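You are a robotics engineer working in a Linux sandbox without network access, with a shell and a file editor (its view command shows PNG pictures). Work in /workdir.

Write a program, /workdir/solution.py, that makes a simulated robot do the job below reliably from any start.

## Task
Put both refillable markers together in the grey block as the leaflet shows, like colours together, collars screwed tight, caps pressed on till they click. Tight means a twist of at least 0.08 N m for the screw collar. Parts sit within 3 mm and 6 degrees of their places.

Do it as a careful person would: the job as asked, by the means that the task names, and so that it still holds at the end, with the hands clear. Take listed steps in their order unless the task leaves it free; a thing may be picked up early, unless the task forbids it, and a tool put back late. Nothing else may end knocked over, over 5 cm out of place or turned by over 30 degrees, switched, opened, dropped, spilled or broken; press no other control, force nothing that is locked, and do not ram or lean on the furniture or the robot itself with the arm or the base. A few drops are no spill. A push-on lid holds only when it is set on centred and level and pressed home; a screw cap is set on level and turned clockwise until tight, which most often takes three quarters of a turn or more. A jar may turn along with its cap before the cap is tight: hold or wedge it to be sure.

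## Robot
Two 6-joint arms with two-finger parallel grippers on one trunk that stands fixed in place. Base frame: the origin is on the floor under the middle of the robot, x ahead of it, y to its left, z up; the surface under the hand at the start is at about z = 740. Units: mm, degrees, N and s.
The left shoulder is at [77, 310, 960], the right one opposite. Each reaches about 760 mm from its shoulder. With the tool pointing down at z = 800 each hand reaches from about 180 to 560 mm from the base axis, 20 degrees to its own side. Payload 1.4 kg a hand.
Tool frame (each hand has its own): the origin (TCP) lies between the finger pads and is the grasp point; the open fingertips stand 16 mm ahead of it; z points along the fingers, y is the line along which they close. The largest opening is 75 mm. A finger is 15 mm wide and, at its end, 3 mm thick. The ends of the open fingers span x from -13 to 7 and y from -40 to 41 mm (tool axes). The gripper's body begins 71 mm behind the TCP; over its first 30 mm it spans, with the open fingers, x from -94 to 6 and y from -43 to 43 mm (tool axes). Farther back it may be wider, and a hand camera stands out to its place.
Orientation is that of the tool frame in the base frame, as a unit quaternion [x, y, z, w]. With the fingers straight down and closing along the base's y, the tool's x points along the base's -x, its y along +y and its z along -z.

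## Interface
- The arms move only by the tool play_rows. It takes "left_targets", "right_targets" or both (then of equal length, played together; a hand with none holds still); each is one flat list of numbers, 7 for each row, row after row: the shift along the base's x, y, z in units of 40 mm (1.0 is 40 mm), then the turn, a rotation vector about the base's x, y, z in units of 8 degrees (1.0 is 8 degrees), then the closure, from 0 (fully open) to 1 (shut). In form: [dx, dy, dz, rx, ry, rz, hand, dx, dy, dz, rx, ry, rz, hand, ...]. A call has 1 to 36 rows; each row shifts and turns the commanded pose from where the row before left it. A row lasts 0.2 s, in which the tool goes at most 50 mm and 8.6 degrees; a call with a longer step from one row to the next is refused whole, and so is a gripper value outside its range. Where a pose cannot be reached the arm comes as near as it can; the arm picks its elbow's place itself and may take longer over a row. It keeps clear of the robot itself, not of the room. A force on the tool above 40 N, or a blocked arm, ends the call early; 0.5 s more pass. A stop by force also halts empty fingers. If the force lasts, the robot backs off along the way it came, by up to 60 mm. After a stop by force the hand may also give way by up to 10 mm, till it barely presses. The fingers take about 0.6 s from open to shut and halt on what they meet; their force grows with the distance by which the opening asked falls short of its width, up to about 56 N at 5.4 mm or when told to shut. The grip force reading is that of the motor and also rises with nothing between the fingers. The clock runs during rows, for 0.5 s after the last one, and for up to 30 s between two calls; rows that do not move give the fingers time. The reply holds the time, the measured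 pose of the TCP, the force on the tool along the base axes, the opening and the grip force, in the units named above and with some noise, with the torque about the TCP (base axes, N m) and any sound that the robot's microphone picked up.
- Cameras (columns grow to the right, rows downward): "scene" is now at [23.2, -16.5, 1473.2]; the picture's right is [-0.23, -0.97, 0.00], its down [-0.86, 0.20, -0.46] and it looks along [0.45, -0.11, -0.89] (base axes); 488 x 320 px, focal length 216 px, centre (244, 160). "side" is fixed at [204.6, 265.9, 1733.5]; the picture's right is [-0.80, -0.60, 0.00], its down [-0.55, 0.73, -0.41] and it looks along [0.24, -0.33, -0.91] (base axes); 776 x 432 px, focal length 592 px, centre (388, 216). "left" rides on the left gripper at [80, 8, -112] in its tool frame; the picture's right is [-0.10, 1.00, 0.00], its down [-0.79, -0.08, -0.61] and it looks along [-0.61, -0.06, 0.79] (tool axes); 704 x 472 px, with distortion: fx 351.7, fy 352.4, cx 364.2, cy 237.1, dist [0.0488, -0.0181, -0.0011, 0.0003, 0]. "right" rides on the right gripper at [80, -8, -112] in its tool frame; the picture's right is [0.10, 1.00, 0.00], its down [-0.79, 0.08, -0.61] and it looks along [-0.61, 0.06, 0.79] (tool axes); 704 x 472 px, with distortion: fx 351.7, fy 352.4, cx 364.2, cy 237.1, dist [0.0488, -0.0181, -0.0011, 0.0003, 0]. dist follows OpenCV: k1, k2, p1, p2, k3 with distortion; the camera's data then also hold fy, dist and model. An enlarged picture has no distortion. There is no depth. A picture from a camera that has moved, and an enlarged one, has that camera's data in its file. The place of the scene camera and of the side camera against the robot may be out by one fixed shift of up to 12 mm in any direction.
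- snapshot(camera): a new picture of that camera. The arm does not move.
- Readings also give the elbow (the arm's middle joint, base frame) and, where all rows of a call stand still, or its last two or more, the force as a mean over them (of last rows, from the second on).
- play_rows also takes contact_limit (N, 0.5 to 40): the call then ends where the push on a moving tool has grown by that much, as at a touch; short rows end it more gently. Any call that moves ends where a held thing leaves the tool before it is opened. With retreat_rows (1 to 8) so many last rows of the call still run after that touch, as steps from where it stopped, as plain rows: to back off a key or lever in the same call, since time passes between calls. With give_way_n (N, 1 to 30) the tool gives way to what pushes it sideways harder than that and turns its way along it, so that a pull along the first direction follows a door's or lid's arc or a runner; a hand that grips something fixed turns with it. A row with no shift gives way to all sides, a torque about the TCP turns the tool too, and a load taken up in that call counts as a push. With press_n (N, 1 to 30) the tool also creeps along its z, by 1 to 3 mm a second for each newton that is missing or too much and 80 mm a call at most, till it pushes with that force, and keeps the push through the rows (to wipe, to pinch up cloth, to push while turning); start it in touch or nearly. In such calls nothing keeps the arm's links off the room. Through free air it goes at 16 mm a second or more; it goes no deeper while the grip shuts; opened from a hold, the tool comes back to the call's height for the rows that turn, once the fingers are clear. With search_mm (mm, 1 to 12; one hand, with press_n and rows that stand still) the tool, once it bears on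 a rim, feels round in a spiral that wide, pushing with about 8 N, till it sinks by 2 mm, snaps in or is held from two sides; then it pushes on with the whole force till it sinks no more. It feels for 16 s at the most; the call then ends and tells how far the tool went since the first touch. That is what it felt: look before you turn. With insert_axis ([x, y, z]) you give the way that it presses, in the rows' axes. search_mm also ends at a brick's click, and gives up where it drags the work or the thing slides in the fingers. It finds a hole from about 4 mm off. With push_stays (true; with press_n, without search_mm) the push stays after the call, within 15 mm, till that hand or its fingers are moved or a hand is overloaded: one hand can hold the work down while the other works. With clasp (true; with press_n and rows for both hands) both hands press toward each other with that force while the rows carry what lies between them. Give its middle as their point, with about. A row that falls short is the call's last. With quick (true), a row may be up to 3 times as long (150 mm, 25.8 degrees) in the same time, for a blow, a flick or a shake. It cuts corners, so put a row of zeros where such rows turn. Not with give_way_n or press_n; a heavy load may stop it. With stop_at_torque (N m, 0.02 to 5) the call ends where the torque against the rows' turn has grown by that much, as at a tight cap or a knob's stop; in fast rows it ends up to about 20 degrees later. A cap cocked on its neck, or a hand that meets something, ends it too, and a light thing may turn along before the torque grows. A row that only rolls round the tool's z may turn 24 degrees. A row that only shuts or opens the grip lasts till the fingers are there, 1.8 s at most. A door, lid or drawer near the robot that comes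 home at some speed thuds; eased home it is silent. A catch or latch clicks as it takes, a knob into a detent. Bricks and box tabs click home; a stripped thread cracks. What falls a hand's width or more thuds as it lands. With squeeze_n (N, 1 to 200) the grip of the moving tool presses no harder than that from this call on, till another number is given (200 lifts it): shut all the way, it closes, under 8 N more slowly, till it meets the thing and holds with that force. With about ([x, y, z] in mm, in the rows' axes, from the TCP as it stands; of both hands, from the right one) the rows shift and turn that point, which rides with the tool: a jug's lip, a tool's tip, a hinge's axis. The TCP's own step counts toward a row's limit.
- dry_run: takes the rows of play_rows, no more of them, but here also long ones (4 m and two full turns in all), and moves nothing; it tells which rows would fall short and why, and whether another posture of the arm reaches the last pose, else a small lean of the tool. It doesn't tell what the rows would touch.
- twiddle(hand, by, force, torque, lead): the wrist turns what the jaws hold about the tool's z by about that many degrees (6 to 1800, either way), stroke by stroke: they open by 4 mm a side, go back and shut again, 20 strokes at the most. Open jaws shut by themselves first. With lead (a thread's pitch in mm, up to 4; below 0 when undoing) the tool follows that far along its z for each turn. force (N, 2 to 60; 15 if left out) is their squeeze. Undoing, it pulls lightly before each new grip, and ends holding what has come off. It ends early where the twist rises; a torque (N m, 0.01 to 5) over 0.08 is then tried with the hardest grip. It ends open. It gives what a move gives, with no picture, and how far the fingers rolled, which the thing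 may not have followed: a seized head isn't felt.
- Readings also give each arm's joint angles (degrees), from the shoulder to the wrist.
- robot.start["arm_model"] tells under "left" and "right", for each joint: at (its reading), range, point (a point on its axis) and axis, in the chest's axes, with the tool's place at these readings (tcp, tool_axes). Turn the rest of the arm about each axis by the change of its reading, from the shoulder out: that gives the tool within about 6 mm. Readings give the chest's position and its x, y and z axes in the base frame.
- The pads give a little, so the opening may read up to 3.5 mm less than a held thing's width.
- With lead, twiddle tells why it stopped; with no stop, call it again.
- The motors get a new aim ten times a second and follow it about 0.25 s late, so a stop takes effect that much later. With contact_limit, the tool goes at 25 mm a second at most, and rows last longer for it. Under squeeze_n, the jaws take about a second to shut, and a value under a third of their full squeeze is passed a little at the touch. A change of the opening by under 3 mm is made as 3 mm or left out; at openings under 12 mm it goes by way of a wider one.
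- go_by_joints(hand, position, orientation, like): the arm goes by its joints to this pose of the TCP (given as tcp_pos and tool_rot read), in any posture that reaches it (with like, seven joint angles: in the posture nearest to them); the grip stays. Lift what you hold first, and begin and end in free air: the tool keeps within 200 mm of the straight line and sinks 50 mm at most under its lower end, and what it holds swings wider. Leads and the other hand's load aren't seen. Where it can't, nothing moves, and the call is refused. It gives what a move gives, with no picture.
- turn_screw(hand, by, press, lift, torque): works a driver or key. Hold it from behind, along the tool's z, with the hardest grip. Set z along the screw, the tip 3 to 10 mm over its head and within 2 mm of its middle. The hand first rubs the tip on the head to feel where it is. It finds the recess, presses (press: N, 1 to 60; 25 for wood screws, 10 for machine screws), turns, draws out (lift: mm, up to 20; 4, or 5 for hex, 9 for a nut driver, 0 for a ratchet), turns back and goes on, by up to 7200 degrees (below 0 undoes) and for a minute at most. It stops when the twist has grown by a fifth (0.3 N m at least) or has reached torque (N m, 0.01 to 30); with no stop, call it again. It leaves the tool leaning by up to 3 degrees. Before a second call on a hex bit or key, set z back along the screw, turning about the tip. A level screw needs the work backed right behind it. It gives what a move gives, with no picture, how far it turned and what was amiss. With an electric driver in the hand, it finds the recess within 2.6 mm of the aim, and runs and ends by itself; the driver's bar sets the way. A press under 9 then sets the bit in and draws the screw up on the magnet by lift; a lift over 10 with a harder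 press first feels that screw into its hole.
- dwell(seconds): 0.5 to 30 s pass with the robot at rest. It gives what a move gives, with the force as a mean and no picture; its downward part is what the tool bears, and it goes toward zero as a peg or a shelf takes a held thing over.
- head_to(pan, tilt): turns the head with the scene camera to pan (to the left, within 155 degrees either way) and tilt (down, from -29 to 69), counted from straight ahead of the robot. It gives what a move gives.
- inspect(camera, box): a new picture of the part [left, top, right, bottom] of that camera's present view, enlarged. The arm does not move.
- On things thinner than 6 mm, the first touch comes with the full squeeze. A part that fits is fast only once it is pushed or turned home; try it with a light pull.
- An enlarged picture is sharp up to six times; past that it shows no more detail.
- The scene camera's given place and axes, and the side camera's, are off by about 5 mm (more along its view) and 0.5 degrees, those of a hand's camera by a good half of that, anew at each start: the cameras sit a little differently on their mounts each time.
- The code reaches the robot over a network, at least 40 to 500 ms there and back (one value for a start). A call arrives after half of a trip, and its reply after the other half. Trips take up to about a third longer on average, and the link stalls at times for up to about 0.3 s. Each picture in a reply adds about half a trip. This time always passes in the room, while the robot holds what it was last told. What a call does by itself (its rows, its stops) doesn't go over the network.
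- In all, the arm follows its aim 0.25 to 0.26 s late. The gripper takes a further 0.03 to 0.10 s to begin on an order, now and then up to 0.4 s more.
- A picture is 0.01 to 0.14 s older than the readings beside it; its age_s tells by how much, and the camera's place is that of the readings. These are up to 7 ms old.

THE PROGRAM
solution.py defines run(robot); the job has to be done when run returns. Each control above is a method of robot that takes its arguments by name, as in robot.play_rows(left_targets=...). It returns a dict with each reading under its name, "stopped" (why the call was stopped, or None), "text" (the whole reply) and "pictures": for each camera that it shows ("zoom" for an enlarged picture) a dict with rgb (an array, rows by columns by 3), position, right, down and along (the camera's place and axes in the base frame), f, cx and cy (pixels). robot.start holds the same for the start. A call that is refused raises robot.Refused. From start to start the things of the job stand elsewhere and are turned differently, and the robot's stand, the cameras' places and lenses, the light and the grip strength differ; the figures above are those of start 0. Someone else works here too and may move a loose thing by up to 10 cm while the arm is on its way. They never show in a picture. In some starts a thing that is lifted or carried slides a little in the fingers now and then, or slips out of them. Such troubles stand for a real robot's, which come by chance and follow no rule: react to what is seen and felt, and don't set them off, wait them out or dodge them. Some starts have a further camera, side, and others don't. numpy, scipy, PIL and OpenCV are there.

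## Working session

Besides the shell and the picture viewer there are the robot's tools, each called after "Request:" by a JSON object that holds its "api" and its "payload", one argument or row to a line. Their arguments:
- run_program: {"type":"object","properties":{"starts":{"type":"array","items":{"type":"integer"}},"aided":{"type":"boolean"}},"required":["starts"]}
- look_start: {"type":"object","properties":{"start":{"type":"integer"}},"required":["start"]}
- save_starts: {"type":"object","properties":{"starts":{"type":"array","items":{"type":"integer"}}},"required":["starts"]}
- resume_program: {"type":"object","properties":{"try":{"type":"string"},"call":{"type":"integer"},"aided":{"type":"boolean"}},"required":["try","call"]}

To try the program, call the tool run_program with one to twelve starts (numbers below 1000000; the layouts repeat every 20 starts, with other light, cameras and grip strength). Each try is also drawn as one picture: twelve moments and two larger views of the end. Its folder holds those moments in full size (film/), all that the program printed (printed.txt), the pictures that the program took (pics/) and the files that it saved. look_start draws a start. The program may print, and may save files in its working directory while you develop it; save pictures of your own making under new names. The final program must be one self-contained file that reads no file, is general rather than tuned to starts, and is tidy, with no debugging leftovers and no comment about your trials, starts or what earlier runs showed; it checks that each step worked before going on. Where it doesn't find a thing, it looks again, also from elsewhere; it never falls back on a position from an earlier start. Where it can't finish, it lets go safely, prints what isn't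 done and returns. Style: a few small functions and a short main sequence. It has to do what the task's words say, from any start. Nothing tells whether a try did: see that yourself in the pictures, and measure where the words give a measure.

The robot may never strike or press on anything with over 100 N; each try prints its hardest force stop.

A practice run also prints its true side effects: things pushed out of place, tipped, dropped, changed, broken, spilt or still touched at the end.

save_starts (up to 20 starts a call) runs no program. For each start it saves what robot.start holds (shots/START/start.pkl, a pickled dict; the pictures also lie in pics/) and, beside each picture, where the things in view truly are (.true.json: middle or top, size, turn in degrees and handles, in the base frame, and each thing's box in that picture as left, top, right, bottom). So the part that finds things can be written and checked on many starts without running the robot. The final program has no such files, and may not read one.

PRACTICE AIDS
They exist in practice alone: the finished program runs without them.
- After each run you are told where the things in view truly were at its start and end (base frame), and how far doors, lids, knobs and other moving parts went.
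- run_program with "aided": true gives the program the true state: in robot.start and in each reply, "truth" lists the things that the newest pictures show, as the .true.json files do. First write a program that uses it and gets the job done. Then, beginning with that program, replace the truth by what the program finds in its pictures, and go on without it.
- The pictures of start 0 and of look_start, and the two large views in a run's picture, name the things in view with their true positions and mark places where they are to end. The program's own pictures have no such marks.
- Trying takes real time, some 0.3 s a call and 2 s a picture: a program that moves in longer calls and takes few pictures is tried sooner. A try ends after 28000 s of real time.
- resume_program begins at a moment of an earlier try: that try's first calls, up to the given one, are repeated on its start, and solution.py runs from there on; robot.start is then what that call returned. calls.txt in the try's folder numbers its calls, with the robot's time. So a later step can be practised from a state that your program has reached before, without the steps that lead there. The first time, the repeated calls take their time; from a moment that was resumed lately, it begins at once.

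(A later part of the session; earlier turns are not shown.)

```bash
cd /workdir && cat src/z_dev.py mk.sh lg.sh; echo ------; cat replay.py sn.py t22.py; echo -----; cat ev.py st.py ov.py
```

```text
# ================= development only
import pickle as _pk, traceback as _tb, os as _os, sys as _sys
np.set_printoptions(suppress=True, precision=2, linewidth=220)
_LOG, _N, _ROWS = [], [0], []
def log(*a):
    _LOG.append(f"[{_N[0]}] " + " ".join(f"{x:.2f}" if isinstance(x, float) else str(x) for x in a))
    if a[0] == 'TROUBLE': print(_LOG[-1][:70].replace('TROUBLE the', ''))
_fit = fit
_K = [0]
def fit(view, things, others, pivot, spread, reach):
    M, q = _fit(view, things, others, pivot, spread, reach)
    name = things[0].name.replace(' ', '_') + ('+' if len(things) > 1 else '')
    log("  fit", name, "q", float(q), "d", gap(np.eye(4), inv(pivot) @ M @ pivot), "at", (M @ pivot)[:3, 3])
    if DRAW:
        tr = [Thing(t.name, t.solids, M @ t.pose) for t in things]
        im = view.__dict__.setdefault('_im', view.rgb[..., ::-1].copy())
        if view.__dict__.get('_last') == name: im[:] = view.rgb[..., ::-1]
        view._last = name
        for p in view.outline(tr, [o for o in others if o not in things] + tr)[1]:
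            cv2.circle(im, tuple(int(c) for c in p * 16), 12, (255, 0, 255) if q > .45 else (0, 0, 255), -1, 16, 4)
        cv2.imwrite(f"o{_N[0]:03d}.jpg", im)
    return M, q
class _Robot:
    def __init__(s, r): s._r = r; s.start = r.start; s.Refused = r.Refused
    def __getattr__(s, n):
        def call(**k):
            r = getattr(s._r, n)(**k); _N[0] += 1
            for h in ('left', 'right'):
                if h + '_targets' in k:
                    rows = np.reshape(k[h + '_targets'], (-1, 7))
                    snd = [l for l in r['text'].split('\n') if l and not l.startswith(('left', 'right', 'time', 'chest', 'head'))]
                    log("    ", h[0], len(rows), (rows[:, :6].sum(0) * ROW).round(1), {a: b for a, b in k.items() if 'targets' not in a} or '', 't', r['time'], 'F', r[h + '_wrist_force'], 'M', r[h + '_moment'], 'op', r[h + '_opening'], r[h + '_grasp_force'], r['stopped'] or '', snd or '')
                    _ROWS.append((_N[0], h, k, {a: b for a, b in r.items() if a != 'pictures'}))
            if r.get('truth'): _ROWS.append((_N[0], 'truth', k, r['truth']))
            return r
        return call
_run = run
DRAW = True
def run(robot):
    try: _run(_Robot(robot))
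    except Exception:
        log(_tb.format_exc()); print(_tb.format_exc()[-500:])
    open('log.txt', 'w').write('\n'.join(_LOG) + '\n'); _pk.dump(_ROWS, open('rows.pkl', 'wb'))

def save(bench):
    arms = [{k: v for k, v in a.__dict__.items() if k in ('aim', 'closure', 'errors', 'doubt', 'mount', 'jaws', 'hold', 'model', 'chest')} | dict(load=a.load and a.load.name, cam={k: v for k, v in a.camera.__dict__.items() if k in ('f', 'size', 'centre')}) for a in bench.arms]
    st = dict(arms=arms, board=bench.board.pose, block=bench.block.pose, parts=[(p.pose, p.placed) for p in bench.parts], head={k: v for k, v in bench.head.__dict__.items() if k in ('f', 'size', 'centre', 'pose', 'read')}, n=_N[0])
    _pk.dump(st, open(f'state{_N[0]}.pkl', 'wb')); log('saved')
def restore(robot, blob):
    import base64
    st = _pk.loads(base64.b64decode(blob)); b = Bench.__new__(Bench); b.robot = robot; _N[0] = st['n']
    b.board, b.block = Thing("board", BOARD, st['board']), Thing("block", BLOCK, st['block'])
    b.parts = [Part(colour, noun) for noun in KINDS for colour in POCKETS]
    for p, v in zip(b.parts, st['parts']): p.pose, p.placed = v
    b.head = View.__new__(View); b.head.__dict__.update(st['head']); b.arms = []
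    for side, d in zip(('left', 'right'), st['arms']):
        a = Arm.__new__(Arm); a.__dict__.update(d); a.robot, a.side, a.reply, a.sign = robot, side, robot.start, 1 if side == 'left' else -1
        if side + '_tcp_pos' not in a.reply: a.reply = robot.dwell(seconds=.5)
        a.camera = View.__new__(View); a.camera.__dict__.update(d['cam']); a.load = next((p for p in b.parts if p.name == d['load']), None)
        a.note(a.read_tool()); b.arms.append(a)
    return b
#!/bin/sh
# mk.sh [extra.py [state.pkl]]
cd /workdir; cat src/a_shapes.py src/b_vision.py src/c_arm.py src/d_*.py > core.py; cat core.py $1 src/z_dev.py > solution.py
[ -n "$2" ] && echo "BLOB = '$(base64 -w0 $2)'" >> solution.py
python3 -c "import solution"
#!/bin/sh
# lg.sh RUN FROM TO [exclude]
awk -v a=$2 -v b=$3 '{n=substr($1,2)+0} (n>=a&&n<=b)||$1!~/^\[/' /workdir/runs/$1*/log.txt | grep -v "${4:-     [lr] \|fit board}" | sed 's/ at \[.*//; s/  */ /g; s/orange/o/g; s/blue/b/g' | cut -c1-190
------
"""replay.py RUN... : re-runs a try's own solution.py on its recorded replies and stores a snapshot of the state at each picture"""
import sys,glob,pickle,json,os,re,numpy as np,types
from PIL import Image
def load(f):
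    d=json.load(open(f[:-4]+'.json')); d['rgb']=np.array(Image.open(f).convert('RGB')); return d
def replay(d):
    src=open(d+'/solution.py').read(); m=types.ModuleType('m'); exec(src,m.__dict__); m.DRAW=False; m.save=lambda b:None
    n=int(d.split('start')[-1]); R=pickle.load(open(d+'/rows.pkl','rb'))
    plays={r[0]:r[3] for r in R if r[1]!='truth'}; truths={r[0]:r[3] for r in R if r[1]=='truth'}
    pics=[f for f in sorted(glob.glob(d+'/pics/*.png'),key=lambda f:int(os.path.basename(f).split('_')[0])) if '/000_' not in f]
    snaps=[]; B=[]
    init=m.Bench.__init__
    def i2(s,r): B.append(s); init(s,r)
    m.Bench.__init__=i2
    class Fake:
        start=pickle.load(open(f'shots/{n}/start.pkl','rb')); Refused=RuntimeError; k=0
        def play_rows(s,**k): s.k+=1; return plays[s.k]
        def head_to(s,**k): s.k+=1; return {}
        def snapshot(s,camera): s.k+=1; return {'pictures':{camera:load(pics.pop(0))}}
        def inspect(s,camera,box): s.k+=1; s.f=pics.pop(0); return {'pictures':{'zoom':load(s.f)}}
    F=Fake(); look=m.Arm.look
    def l2(a,points=None):
        v=look(a,points); b=B[0]; fr=sys._getframe(1); p=fr.f_locals.get('part')
        snaps.append(dict(n=F.k,file=F.f,side=a.side,by=fr.f_code.co_name,by2=fr.f_back.f_code.co_name,part=p and p.name,cam=v.pose,hand=a.pose,tool=a.tool,mount=a.mount,jaws=a.jaws,errors=a.errors.copy(),joints=a.read('joint angles'),opening=float(a.read('opening')),load=a.load and a.load.name,
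            board=b.board.pose,parts={p.name:(p.pose,p.placed) for p in b.parts},truth=truths.get(F.k)))
        return v
    m.Arm.look=l2
    try: m._run(F)
    except Exception as e: print(d,'ended',F.k,repr(e))
    pickle.dump(snaps,open(d+'/snaps.pkl','wb'))
if __name__=='__main__':
    import io,contextlib
    for d in sorted(sum((glob.glob(f'runs/{a}*') for a in sys.argv[1:]),[])):
        o=io.StringIO()
        with contextlib.redirect_stdout(o): replay(d)
        print(d,[l for l in o.getvalue().split('\n') if 'ended' in l])
from core import *
import pickle,glob,json,sys
from replay import load
np.set_printoptions(suppress=True, precision=2, linewidth=220)
def snaps(run): return pickle.load(open(glob.glob(f'runs/{run}*')[0]+'/snaps.pkl','rb'))
def world(s):
    v=View(load(s['file']),s['cam']); P={}
    for k,(pose,pl) in s['parts'].items():
        p=Part(*k.split()); p.pose,p.placed=pose,pl; P[k]=p
    f=[Thing("fingers", finger_pair(piece, s['opening']), s['hand'] @ TOOL) for piece in (FINGERTIP, SHANK)]
    return v,P,f,Thing('board',BOARD,s['board']),Thing('block',BLOCK,s['board'])
def draw(v,things,others,name,text=''):
    im=v.rgb[...,::-1].copy()
    for p in v.outline(things,others)[1]: cv2.circle(im,tuple(int(c) for c in p*16),14,(255,0,255),-1,16,4)
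    cv2.putText(im,text,(5,460),0,.8,(0,255,0),2); cv2.imwrite(name,im)
from sn import *
import core
V=eval(sys.argv[2]) if len(sys.argv)>2 else {}
rec=[]
def tw(p): return 8 if p.noun=='barrel' else .01
for run in ['021_start1%02d'%i for i in range(4,14)][int(sys.argv[1])::2]:
    mine={}; hold={}
    for s in snaps(run):
        if s['by'] not in('pick','see_joint'): continue
        v,P,f,board,block=world(s); p=P[s['part']]; k=p.kind
        for t in f: t.halo=.7
        below=[o for o in P.values() if o.placed and o.colour==p.colour and o is not p]
        for o in below: o.pose=mine.get(o.name,o.pose)
        if below and 'collar' in [o.noun for o in below]: below[4].pose=below[0].pose@up(70)
        al=[block,*P.values(),*f]
        def note(what,q,val,things):
            rec.append((what,p.noun,run[-3:],s['n'],q,val))
            if q<.7: draw(v,things,al,f'pics/e_{run[-3:]}_{s["n"]}_{what}.jpg',f'{q:.2f}')
        if s['by']=='pick' and not s['load']:
            st=[Thing('st',k.stand,p.pose,.7*(k.stand is RACK))] if k.stand else []; al+=st
            th=[p]+(st if p.noun=='ball' else []); first=s['hand'][2,3]-p.pose[2,3]>k.height
            if not first:
                for t in [p]+st: t.pose=mine[p.name]
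            q=refine(v,th,al,p.pose,[5,5,4,.1,.1,tw(p)]); mine[p.name]=p.pose
            note('stand'+'21'[int(first)],q,gap(np.eye(4),inv(board.pose)@p.pose)*[1,1 if p.colour=='orange' else -1,1,1,1,0],th)
            h=inv(s['hand'])@p.pose; h[1,3]=0; hold[p.name]=h; continue
        if s['load']:
            p.pose=s['hand']@hold[p.name]
            seat=below[0].pose if below else board.pose@frame((0,POCKETS[p.colour],9))
            z=(inv(seat)@p.pose)[2,3]; stage='lift' if s['by']=='pick' else 'above' if z>k.mouth else 'in' if z>k.seat+3 else 'seat'
            if p.noun!='ball':
                q=refine(v,[p],al,s['hand']@up(4),[1,1,4,2,6,.01,25] if p.noun in('ring','nib') else [4,1,4,2,8,tw(p)])
                h=inv(s['hand'])@p.pose; note('held_'+stage,q,gap(hold[p.name],h),[p]); hold[p.name]=h
        else: stage='placed'
        if s['by']=='pick': continue
        if below:
            if p.placed: p.pose=below[0].pose@up(gap(s['parts'][below[0].name][0],p.pose)[2])
            was=below[0].pose; q=refine(v,below,al,was@up(84),[3,3,3,.3,.3,.01]); note('mark_'+stage,q,np.r_[s['hand'][:3,:3].T@gap(was@up(84),below[0].pose@up(84))[:3],gap(board.pose,below[0].pose)[2:5]],below)
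            for o in below: mine[o.name]=o.pose
        if p.placed:
            seat=below[0].pose if below else board.pose@frame((0,POCKETS[p.colour],9))
            p.pose=seat@up(gap(was if below else seat,p.pose)[2])
            q=refine(v,[p],al,p.pose@up(k.height/2),[4,4,.3,1,1,tw(p)] if p.noun in('ring','barrel') else [1.5,1.5,4,3,3,.01])
            note('placed',q,gap(np.eye(4),inv(seat)@p.pose),[p]); mine[p.name]=upright(p.pose)
        elif p.noun=='ball': mine[p.name]=below[0].pose@up(16)
pickle.dump(rec,open(f'rec{sys.argv[1]}.pkl','wb'))
-----
import sys,glob,pickle,re,numpy as np
for d in sorted(sum((glob.glob(f'runs/{a}*') for a in sys.argv[1:]),[])):
    print('==',d)
    R=pickle.load(open(d+'/rows.pkl','rb')); last={}
    for n,h,k,r in R:
        if h=='truth': continue
        cl=k[h+'_targets'][-1]; op=r[h+'_opening']; f=r[h+'_grasp_force']
        ev=[]
        if r['stopped'] and 'torque' not in r['stopped']: ev.append(r['stopped'][:90])
        if r.get('heard') and r['heard']!='snap': ev.append(r['heard'])
        if cl==1 and h in last and last[h][0]==1 and 'squeeze_n' not in k and (abs(op-last[h][1])>.45 or f<.4*last[h][2]): ev.append(f'op {last[h][1]}->{op} f {last[h][2]}->{f}')
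        last[h]=(cl,op,f)
        if ev: print(' ',n,h,r['time'],ev)
    prev=None
    for l in open(d+'/log.txt'):
        if ' pick ' in l: prev=None; name=' '.join(l.split()[2:4])
        if ' hold ' in l:
            v=np.array(re.findall(r'-?\d+\.\d*',l),float)[:5]
            if (prev is None and np.abs(v).max()>2.5) or (prev is not None and np.abs(v-prev).max()>1.3): print('  slide',l.split()[0],name,prev,v)
            prev=v
import sys,glob,re,numpy as np
np.set_printoptions(suppress=True, precision=1, linewidth=220)
out={}
for d in sorted(sum((glob.glob(f'runs/{a}*') for a in sys.argv[1:]),[])):
    L=[l for l in open(d+'/log.txt') if re.search(r'\] (joint|line|stroke|TROUBLE) ',l)]
    seq={}
    for i,l in enumerate(L):
        if ' joint ' in l:
            c,n=l.split()[2:4]; v=np.array(re.findall(r'-?\d+\.\d*',l),float); s=1 if c=='orange' else -1
            a=np.radians(30); x,y=v[0],v[1]*s
            p=np.array([x*np.cos(a)-y*np.sin(a), x*np.sin(a)+y*np.cos(a), v[2]])
            seq.setdefault((n,c),[]).append((i+1<len(L) and ' line ' in L[i+1],p))
    for (n,c),S in seq.items():
        k=next((i for i,s in enumerate(S) if not s[0]),len(S))
        out.setdefault(n,[]).append(f"{d[-3:]}{c[0]} n={k} "+' '.join(str(p).replace(' ',',').replace(',,',',').replace(',,',',').replace('[,','[') for _,p in S[k-1:k+4]))
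for n in out:
    print(n); print('\n'.join(out[n]))
import sys,glob,os
from mont import mont
d=glob.glob(f'/workdir/runs/{sys.argv[1]}*')[0];cols,w=int(sys.argv[2]),int(sys.argv[3]);fs=[]
for a in sys.argv[4:]:
    if ':' in a: d=glob.glob(f'/workdir/runs/{a[:-1]}*')[0];continue
    lo,hi=(a.split('-')*2)[:2];fs+=[f for n in range(int(lo),int(hi)+1) if os.path.exists(f:=f'{d}/o{n:03d}.jpg')]
mont('/workdir/pics/m.png',fs,cols,w)
```

```bash
cd /workdir && ls runs | tail -16; ls runs/021_start104* | grep -v '^o[0-9]' | head -40; cat mont.py t23.py t21.py
```

```text
018_start25
019_start25
020_start100
020_start101
020_start102
020_start103
021_start104
021_start105
021_start106
021_start107
021_start108
021_start109
021_start110
021_start111
021_start112
021_start113
calls.txt
film
film.png
log.txt
pics
printed.txt
rows.pkl
snaps.pkl
solution.py
state121.pkl
state148.pkl
state176.pkl
state204.pkl
state232.pkl
state264.pkl
state378.pkl
state490.pkl
state518.pkl
state546.pkl
state55.pkl
state585.pkl
state629.pkl
state92.pkl
import sys,cv2,numpy as np
def mont(out,files,cols=2,w=None,label=True):
    ims=[cv2.imread(f) if isinstance(f,str) else f for f in files]
    if w is None: w=ims[0].shape[1]
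    h=int(w*ims[0].shape[0]/ims[0].shape[1])
    ims=[cv2.resize(i,(w,h),interpolation=cv2.INTER_CUBIC if w>i.shape[1] else cv2.INTER_AREA) for i in ims]
    if label:
        for i,f in zip(ims,files):
            if isinstance(f,str): cv2.putText(i,f.split('/')[-1][:-4],(3,12),0,0.42,(0,255,255),1)
    while len(ims)%cols: ims.append(ims[0]*0)
    cv2.imwrite(out,np.vstack([np.hstack(ims[i:i+cols]) for i in range(0,len(ims),cols)]))
if __name__=='__main__':
    mont('/workdir/pics/m.png',sys.argv[3:],int(sys.argv[1]),int(sys.argv[2]))
import pickle,numpy as np,sys
np.set_printoptions(suppress=True, precision=1, linewidth=220)
R=pickle.load(open('rec0.pkl','rb'))+pickle.load(open('rec1.pkl','rb')); G={}
for r in R: G.setdefault((r[0],r[1]),[]).append(r)
for k in sorted(G):
    if len(sys.argv)>1 and not any(a in k[0] for a in sys.argv[1:]): continue
    g=G[k]; q=np.array([r[4] for r in g]); v=np.array([r[5] for r in g])[:,:5]; w=min(g,key=lambda r:r[4]); dv=np.abs(v-np.median(v,0))[:,:3].max(1); o=g[dv.argmax()]
    print(*k,len(g),'q %.2f min %.2f'%(np.median(q),q.min()),f'{w[2]}:{w[3]}','med',np.median(v,0),'sd',v.std(0),'max %.1f'%dv.max(),f'{o[2]}:{o[3]}')
from sn import *
D={**pickle.load(open('s1.pkl','rb')),**pickle.load(open('s2.pkl','rb'))}
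class R: pass
pre={}
for (run,side),S in D.items():
    r=R(); r.start=pickle.load(open(f'shots/{run[-3:]}/start.pkl','rb')); arm=Arm(r,side)
    pre[run[-3:]+side[0]]=[(arm.effects(s['tool']),s,gap(s['tool'],s['true'])) for s in S if s['q']>.75]
def run(name,ex):
    out={}
    for k,S in pre.items():
        x=None; res=[]
        for E,s,y in S:
            H=np.hstack([E[:,6:]*ERRORS[6:],ex(E,s,S[1][1])])
            if x is None: x=np.zeros(H.shape[1]); P=np.eye(len(x))
            N=np.diag(np.square([.3]*3+[.08]*3))+(E[:,:6]*ERRORS[:6]**2)@E[:,:6].T
            if s['by']!='see_joint': res.append(y-H@x)
            K=P@H.T@inv(H@P@H.T+N); x=x+K@(y-H@x); P=P-K@H@P
        out[k]=np.array(res)
    ok=[k for k in out if k not in('113l','109l','110r')]
    print(name,'3rd',np.sqrt(np.mean([out[k][2]**2 for k in ok],0))[:3],'rest',np.sqrt(np.mean(np.vstack([out[k][3:]**2 for k in ok]),0)),'113l',norm(out['113l'][2:,:3],axis=1).round(1),'110r',norm(out['110r'][2:7,:3],axis=1).round(1))
run('none',lambda E,s,s0:np.zeros((6,1)))
for g in(.01,.02,.04): run(f'couple{g}',lambda E,s,s0:np.kron(np.delete(s['joints']-s0['joints'],2),E[:,:6])*g)
for g,h in((1,.2),(3,.4)): run(f'aff{g}',lambda E,s,s0:np.kron((s['tool'][:3,3]-s0['tool'][:3,3])/100,np.diag([g]*3+[h]*3)))
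for g in(.1,.3): run(f'posJ{g}',lambda E,s,s0:np.kron((s['tool'][:3,3]-s0['tool'][:3,3])/100,E[:,:6])*g)
```

View /workdir/start0/pics/000_side.png

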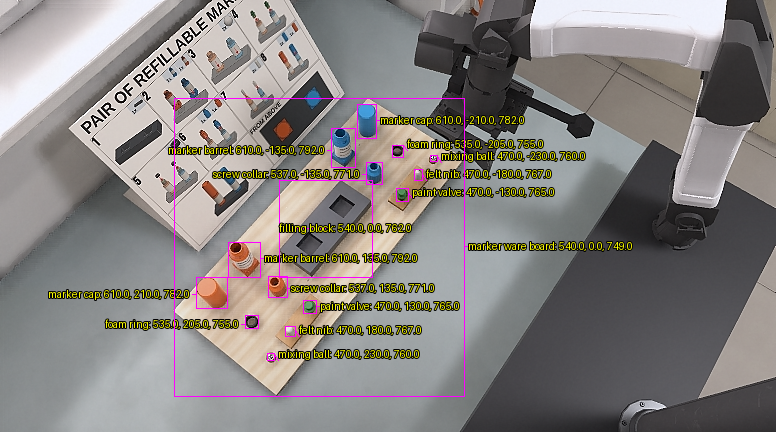

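```bash
cd /workdir && cat t20.py; echo ----; cat t19.py | head -40; ./lg.sh 021_start104 0 92 | head -90
```

```text
exec(open('t19.py').read().split("    for kind in ('none'")[0].replace(",('021_start110','right'),('021_start111','right'),('021_start105','left')",""))
import itertools
base=np.vstack([arm.effects(s['tool'])[:,6:]*ERRORS[6:] for s in S])/W[:,None]
def go(A):
    x=solve(A.T@A+np.eye(A.shape[1]),A.T@(y/W)); res=(y-(A@x)*W).reshape(-1,6); return ((res.ravel()/W)**2).sum()+x@x,np.sqrt((res**2).mean(0)),x
c,r,x=go(base*20); print('wide',c,r,(x*ERRORS[6:]*20).round(1))
for kind in ('skew','couple'):
    X=np.vstack([extra(s,kind) for s in S])/W[:,None]*3; sel=[]
    for _ in range(4):
        c,i=min((go(np.hstack([base*1.5,X[:,sel+[i]]]))[0],i) for i in range(X.shape[1]) if i not in sel); sel.append(i)
        c,r,x=go(np.hstack([base*1.5,X[:,sel]])); print(kind,[divmod(k,4 if kind=='skew' else 6) for k in sel],round(c),r,x[21:]*3,(x[:6]*3).round(1))
----
from sn import *
D={**pickle.load(open('s1.pkl','rb')),**pickle.load(open('s2.pkl','rb'))}
class R: pass
def skew(v): return np.cross(np.eye(3),v).T
for key in [('021_start113','left'),('021_start110','right'),('021_start111','right'),('021_start105','left')]:
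    S=D[key]; run,side=key
    r=R(); r.start=pickle.load(open(f'shots/{run[-3:]}/start.pkl','rb')); arm=Arm(r,side); print(key,r.start[side+'_tcp_pos'],r.start[side+'_joint angles'])
    S=[s for s in S if s['q']>.75]
    y=np.concatenate([gap(s['tool'],s['true']) for s in S]); W=np.tile([.7,.7,.7,.15,.15,.15],len(S))
    def extra(s,kind):
        j=s['joints']; a,pts,ax=arm.chain(j); E=arm.effects(s['tool']); J=E[:,:6]; q=np.delete(j-S[1]['joints'],2)
        if kind=='none': return np.zeros((6,1))
        if kind=='gain': return J*q*.05
        if kind=='couple': return np.kron(q,J)*.05
        if kind=='affine': return np.kron(s['tool'][:3,3]-S[1]['tool'][:3,3],np.eye(6,3))*.05
        if kind=='world': return np.vstack([np.radians(np.cross(np.eye(3),s['tool'][:3,3]-S[1]['tool'][:3,3])).T,np.eye(3)])*5
        if kind=='skew':
            cols=[]
            A=np.delete(ax,2,0);P=np.delete(pts,2,0)
            for i in range(6):
                u=np.array([1.,0,0]) if i==0 else (np.array([0,0,1.]) if i==1 else P[i]-P[i-1]); u=u-A[i]*(u@A[i]); u/=norm(u)
                for w in (u,np.cross(A[i],u)): cols+=[np.r_[np.radians(np.cross(w,a[:3,3]-P[i])),w]*2,np.r_[w,0,0,0]*10]
            return np.array(cols).T
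    for kind in ('none','gain','world','skew','affine','couple'):
        A=np.vstack([np.hstack([arm.effects(s['tool'])[:,6:]*ERRORS[6:]*2,extra(s,kind)]) for s in S])/W[:,None]
        x=solve(A.T@A+np.eye(A.shape[1]),A.T@(y/W)); res=(y-(A@x)*W).reshape(-1,6)
        print(' ',kind,np.sqrt((res**2).mean(0)),'prior',round(x@x),(x[:21]*ERRORS[6:]*2).round(1) if kind=='gain' else '',x[21:].round(1) if kind in('gain','world','affine') else '')
[6] survey o cap 0.79 [610.64 208.12 764.67]
[6] survey o collar 0.78 [539.28 132.51 764.67]
[6] survey o barrel 0.62 [611.28 133.12 764.67]
[6] survey o valve 0.57 [471.82 127.43 764.67]
[6] survey o ring 0.96 [537.18 202.99 764.67]
[6] survey o nib 0.56 [472.9 176.94 764.67]
[6] survey o ball 0.53 [470.98 226.43 768.67]
[7] survey b cap 0.77 [ 615.74 -212.85 764.67]
[7] survey b collar 0.79 [ 541.59 -136.98 764.67]
[7] survey b barrel 0.58 [ 613.58 -136.37 764.67]
[7] survey b valve 0.58 [ 474.05 -133.06 764.67]
[7] survey b ring 0.95 [ 539.19 -207.51 764.67]
[7] survey b nib 0.64 [ 475.99 -184.05 764.67]
[7] survey b ball 0.56 [ 474.91 -233.56 768.67]
[9] fit fingers q 0.82 d [-4.28 -0.35 4.15 0.02 -0.02 0. ]
[9] fit fingers q 0.82 d [-4.28 -0.35 4.15 0.02 -0.02 0. ]
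[9] fit fingers q 0.89 d [-0. 0.01 0.02 0.02 -0.02 0.01]
[9] fit fingers q 0.89 d [-0. 0.01 0.02 0.02 -0.02 0.01]
[16] fit fingers q 0.84 d [-2.91 -0.31 1.26 -0.06 0.01 0.09]
[16] fit fingers q 0.84 d [-2.91 -0.31 1.26 -0.06 0.01 0.09]
[16] fit fingers q 0.89 d [-0. 0.01 -0.01 -0.01 0.01 0.04]
[16] fit fingers q 0.89 d [-0. 0.01 -0.01 -0.01 0.01 0.04]
[22] survey o cap 0.79 [612.14 208.13 764.67]
[22] survey o collar 0.78 [539.28 132.51 764.67]
[22] survey o barrel 0.62 [611.28 133.12 764.67]
[22] survey o valve 0.58 [471.82 127.43 764.67]
[22] survey o ring 0.96 [537.18 202.99 764.67]
[22] survey o nib 0.55 [472.89 178.44 764.67]
[22] survey o ball 0.53 [472.46 227.94 768.67]
[27] fit o_barrel q 0.85 d [ 0.87 0.75 0.55 0.12 -0.11 0.16]
[27] fit o_barrel q 0.85 d [ 0.87 0.75 0.55 0.12 -0.11 0.16]
[27] pick o barrel [ 0.27 1.15 -50.17]
[29] fit o_barrel q 0.81 d [ 0.29 0.04 -0.07 0.06 -0.01 -0.33]
[29] fit o_barrel q 0.81 d [ 0.3 0.04 -0.08 0.07 -0.01 -0.34]
[29] pick o barrel [ 0.32 -0.82 -0.47]
[32] fit o_barrel q 0.83 d [ 0.06 0.34 0.78 -0.05 -0.05 -0.18]
[32] fit o_barrel q 0.83 d [ 0.07 0.34 0.78 -0.05 -0.05 -0.18]
[32] hold [ 0.9 0.13 0.96 0.17 -0.2 26.89]
[38] fit o_barrel q 0.82 d [ 0.72 -0.03 -0.32 -0. 0.72 0.3 ]
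[38] fit o_barrel q 0.82 d [ 0.72 -0.03 -0.32 -0. 0.72 0.3 ]
[38] hold [ 1.58 0.1 0.64 0.34 0.51 27.18]
[38] joint o barrel [-1.33 0.55 20.17 0.53 0.98 0.22]
[38] line o barrel [ 1.34 -0.54 -2.67 -0.52 -0.99 -0.22]
[41] fit o_barrel q 0.82 d [-0.34 0. 0.11 -0.02 -0.41 0.03]
[41] fit o_barrel q 0.81 d [-0.35 0. 0.11 -0.02 -0.43 0.04]
[41] hold [ 1.26 0.11 0.76 0.22 0.12 27.22]
[41] joint o barrel [-0.59 0.15 18.09 -0.11 -0.12 0.11]
[41] line o barrel [ 0.6 -0.14 -0.59 0.11 0.12 -0.11]
[44] fit o_barrel q 0.83 d [ 0.12 -0.01 -0.03 0.01 0.12 0.02]
[44] fit o_barrel q 0.83 d [ 0.12 -0.01 -0.04 0.01 0.12 0.02]
[44] hold [ 1.38 0.1 0.72 0.25 0.24 27.23]
[44] joint o barrel [ 0.1 -0.59 17.45 -0.08 -0.01 0.07]
[44] line o barrel [-0.11 0.59 0.05 0.08 0.01 -0.07]
[47] fit o_barrel q 0.82 d [-0.16 0.02 0.04 -0.05 -0.22 0.04]
[47] fit o_barrel q 0.82 d [-0.16 0.02 0.04 -0.05 -0.21 0.04]
[47] hold [ 1.22 0.11 0.76 0.16 0.03 27.27]
[47] joint o barrel [-0.37 -0.28 10.38 -0.24 -0.23 0.1 ]
[50] fit o_barrel q 0.80 d [ 0.04 -0.07 -0.02 -0.09 -0.02 -1.13]
[50] fit o_barrel q 0.80 d [ 0.04 -0.07 -0.01 -0.09 -0.03 -1.13]
[50] hold [ 1.27 0.02 0.75 0.07 0.03 26.14]
[50] joint o barrel [-0.25 -0.53 0.03 -0.24 -0.05 -1.01]
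[53] fit o_barrel q 0.83 d [-0.22 -0.53 -0.03 -0.02 0.01 -0.01]
[53] fit o_barrel q 0.83 d [-0.22 -0.53 -0.03 -0.02 0.01 -0.01]
[53] joint o barrel [-0.22 -0.55 -0.03 -0.02 0.01 -0.01]
[55] saved
[56] survey b cap 0.77 [ 615.74 -212.85 764.67]
[56] survey b collar 0.79 [ 541.59 -136.98 764.67]
[56] survey b barrel 0.59 [ 615.1 -137.86 764.67]
[56] survey b valve 0.58 [ 474.05 -133.06 764.67]
[56] survey b ring 0.95 [ 539.19 -207.51 764.67]
[56] survey b nib 0.64 [ 475.99 -184.05 764.67]
[56] survey b ball 0.56 [ 474.91 -233.56 768.67]
[61] fit b_barrel q 0.87 d [ 0.75 -1.37 0.51 -0.13 -0.11 -0.21]
[61] fit b_barrel q 0.88 d [ 0.75 -1.37 0.51 -0.13 -0.11 -0.21]
[61] pick b barrel [ -0.74 -1.55 -51.16]
[63] fit b_barrel q 0.86 d [ 0.23 0.47 0.52 0.06 -0.05 0.08]
[63] fit b_barrel q 0.86 d [ 0.23 0.47 0.52 0.06 -0.05 0.08]
[63] pick b barrel [1.09 0.29 1.01]
[66] fit b_barrel q 0.74 d [ 0.19 -0.19 -0.07 0.07 0.28 0.2 ]
[66] fit b_barrel q 0.74 d [ 0.19 -0.19 -0.07 0.07 0.28 0.2 ]
[66] hold [ 1.18 0.02 0.82 -0.14 -0.26 -25.61]
[72] fit b_barrel q 0.81 d [-0.13 -0.02 0.18 -0.03 0.12 -0.03]
[72] fit b_barrel q 0.81 d [-0.13 -0.02 0.18 -0.03 0.12 -0.03]
[72] hold [ 1.04 0. 1. -0.19 -0.15 -25.64]
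[72] joint b barrel [-2.73 -1.15 19.85 -0.23 0.43 0.03]
[72] line b barrel [ 2.72 1.17 -2.35 0.24 -0.43 -0.03]
[75] fit b_barrel q 0.80 d [ 0.05 0.02 -0.01 0.01 0.07 -0.05]
[75] fit b_barrel q 0.80 d [ 0.05 0.02 -0.01 0.01 0.07 -0.05]
[75] hold [ 1.09 0.02 0.99 -0.2 -0.08 -25.68]
[75] joint b barrel [-0.99 0.51 17.81 0.22 0.22 0.03]
```

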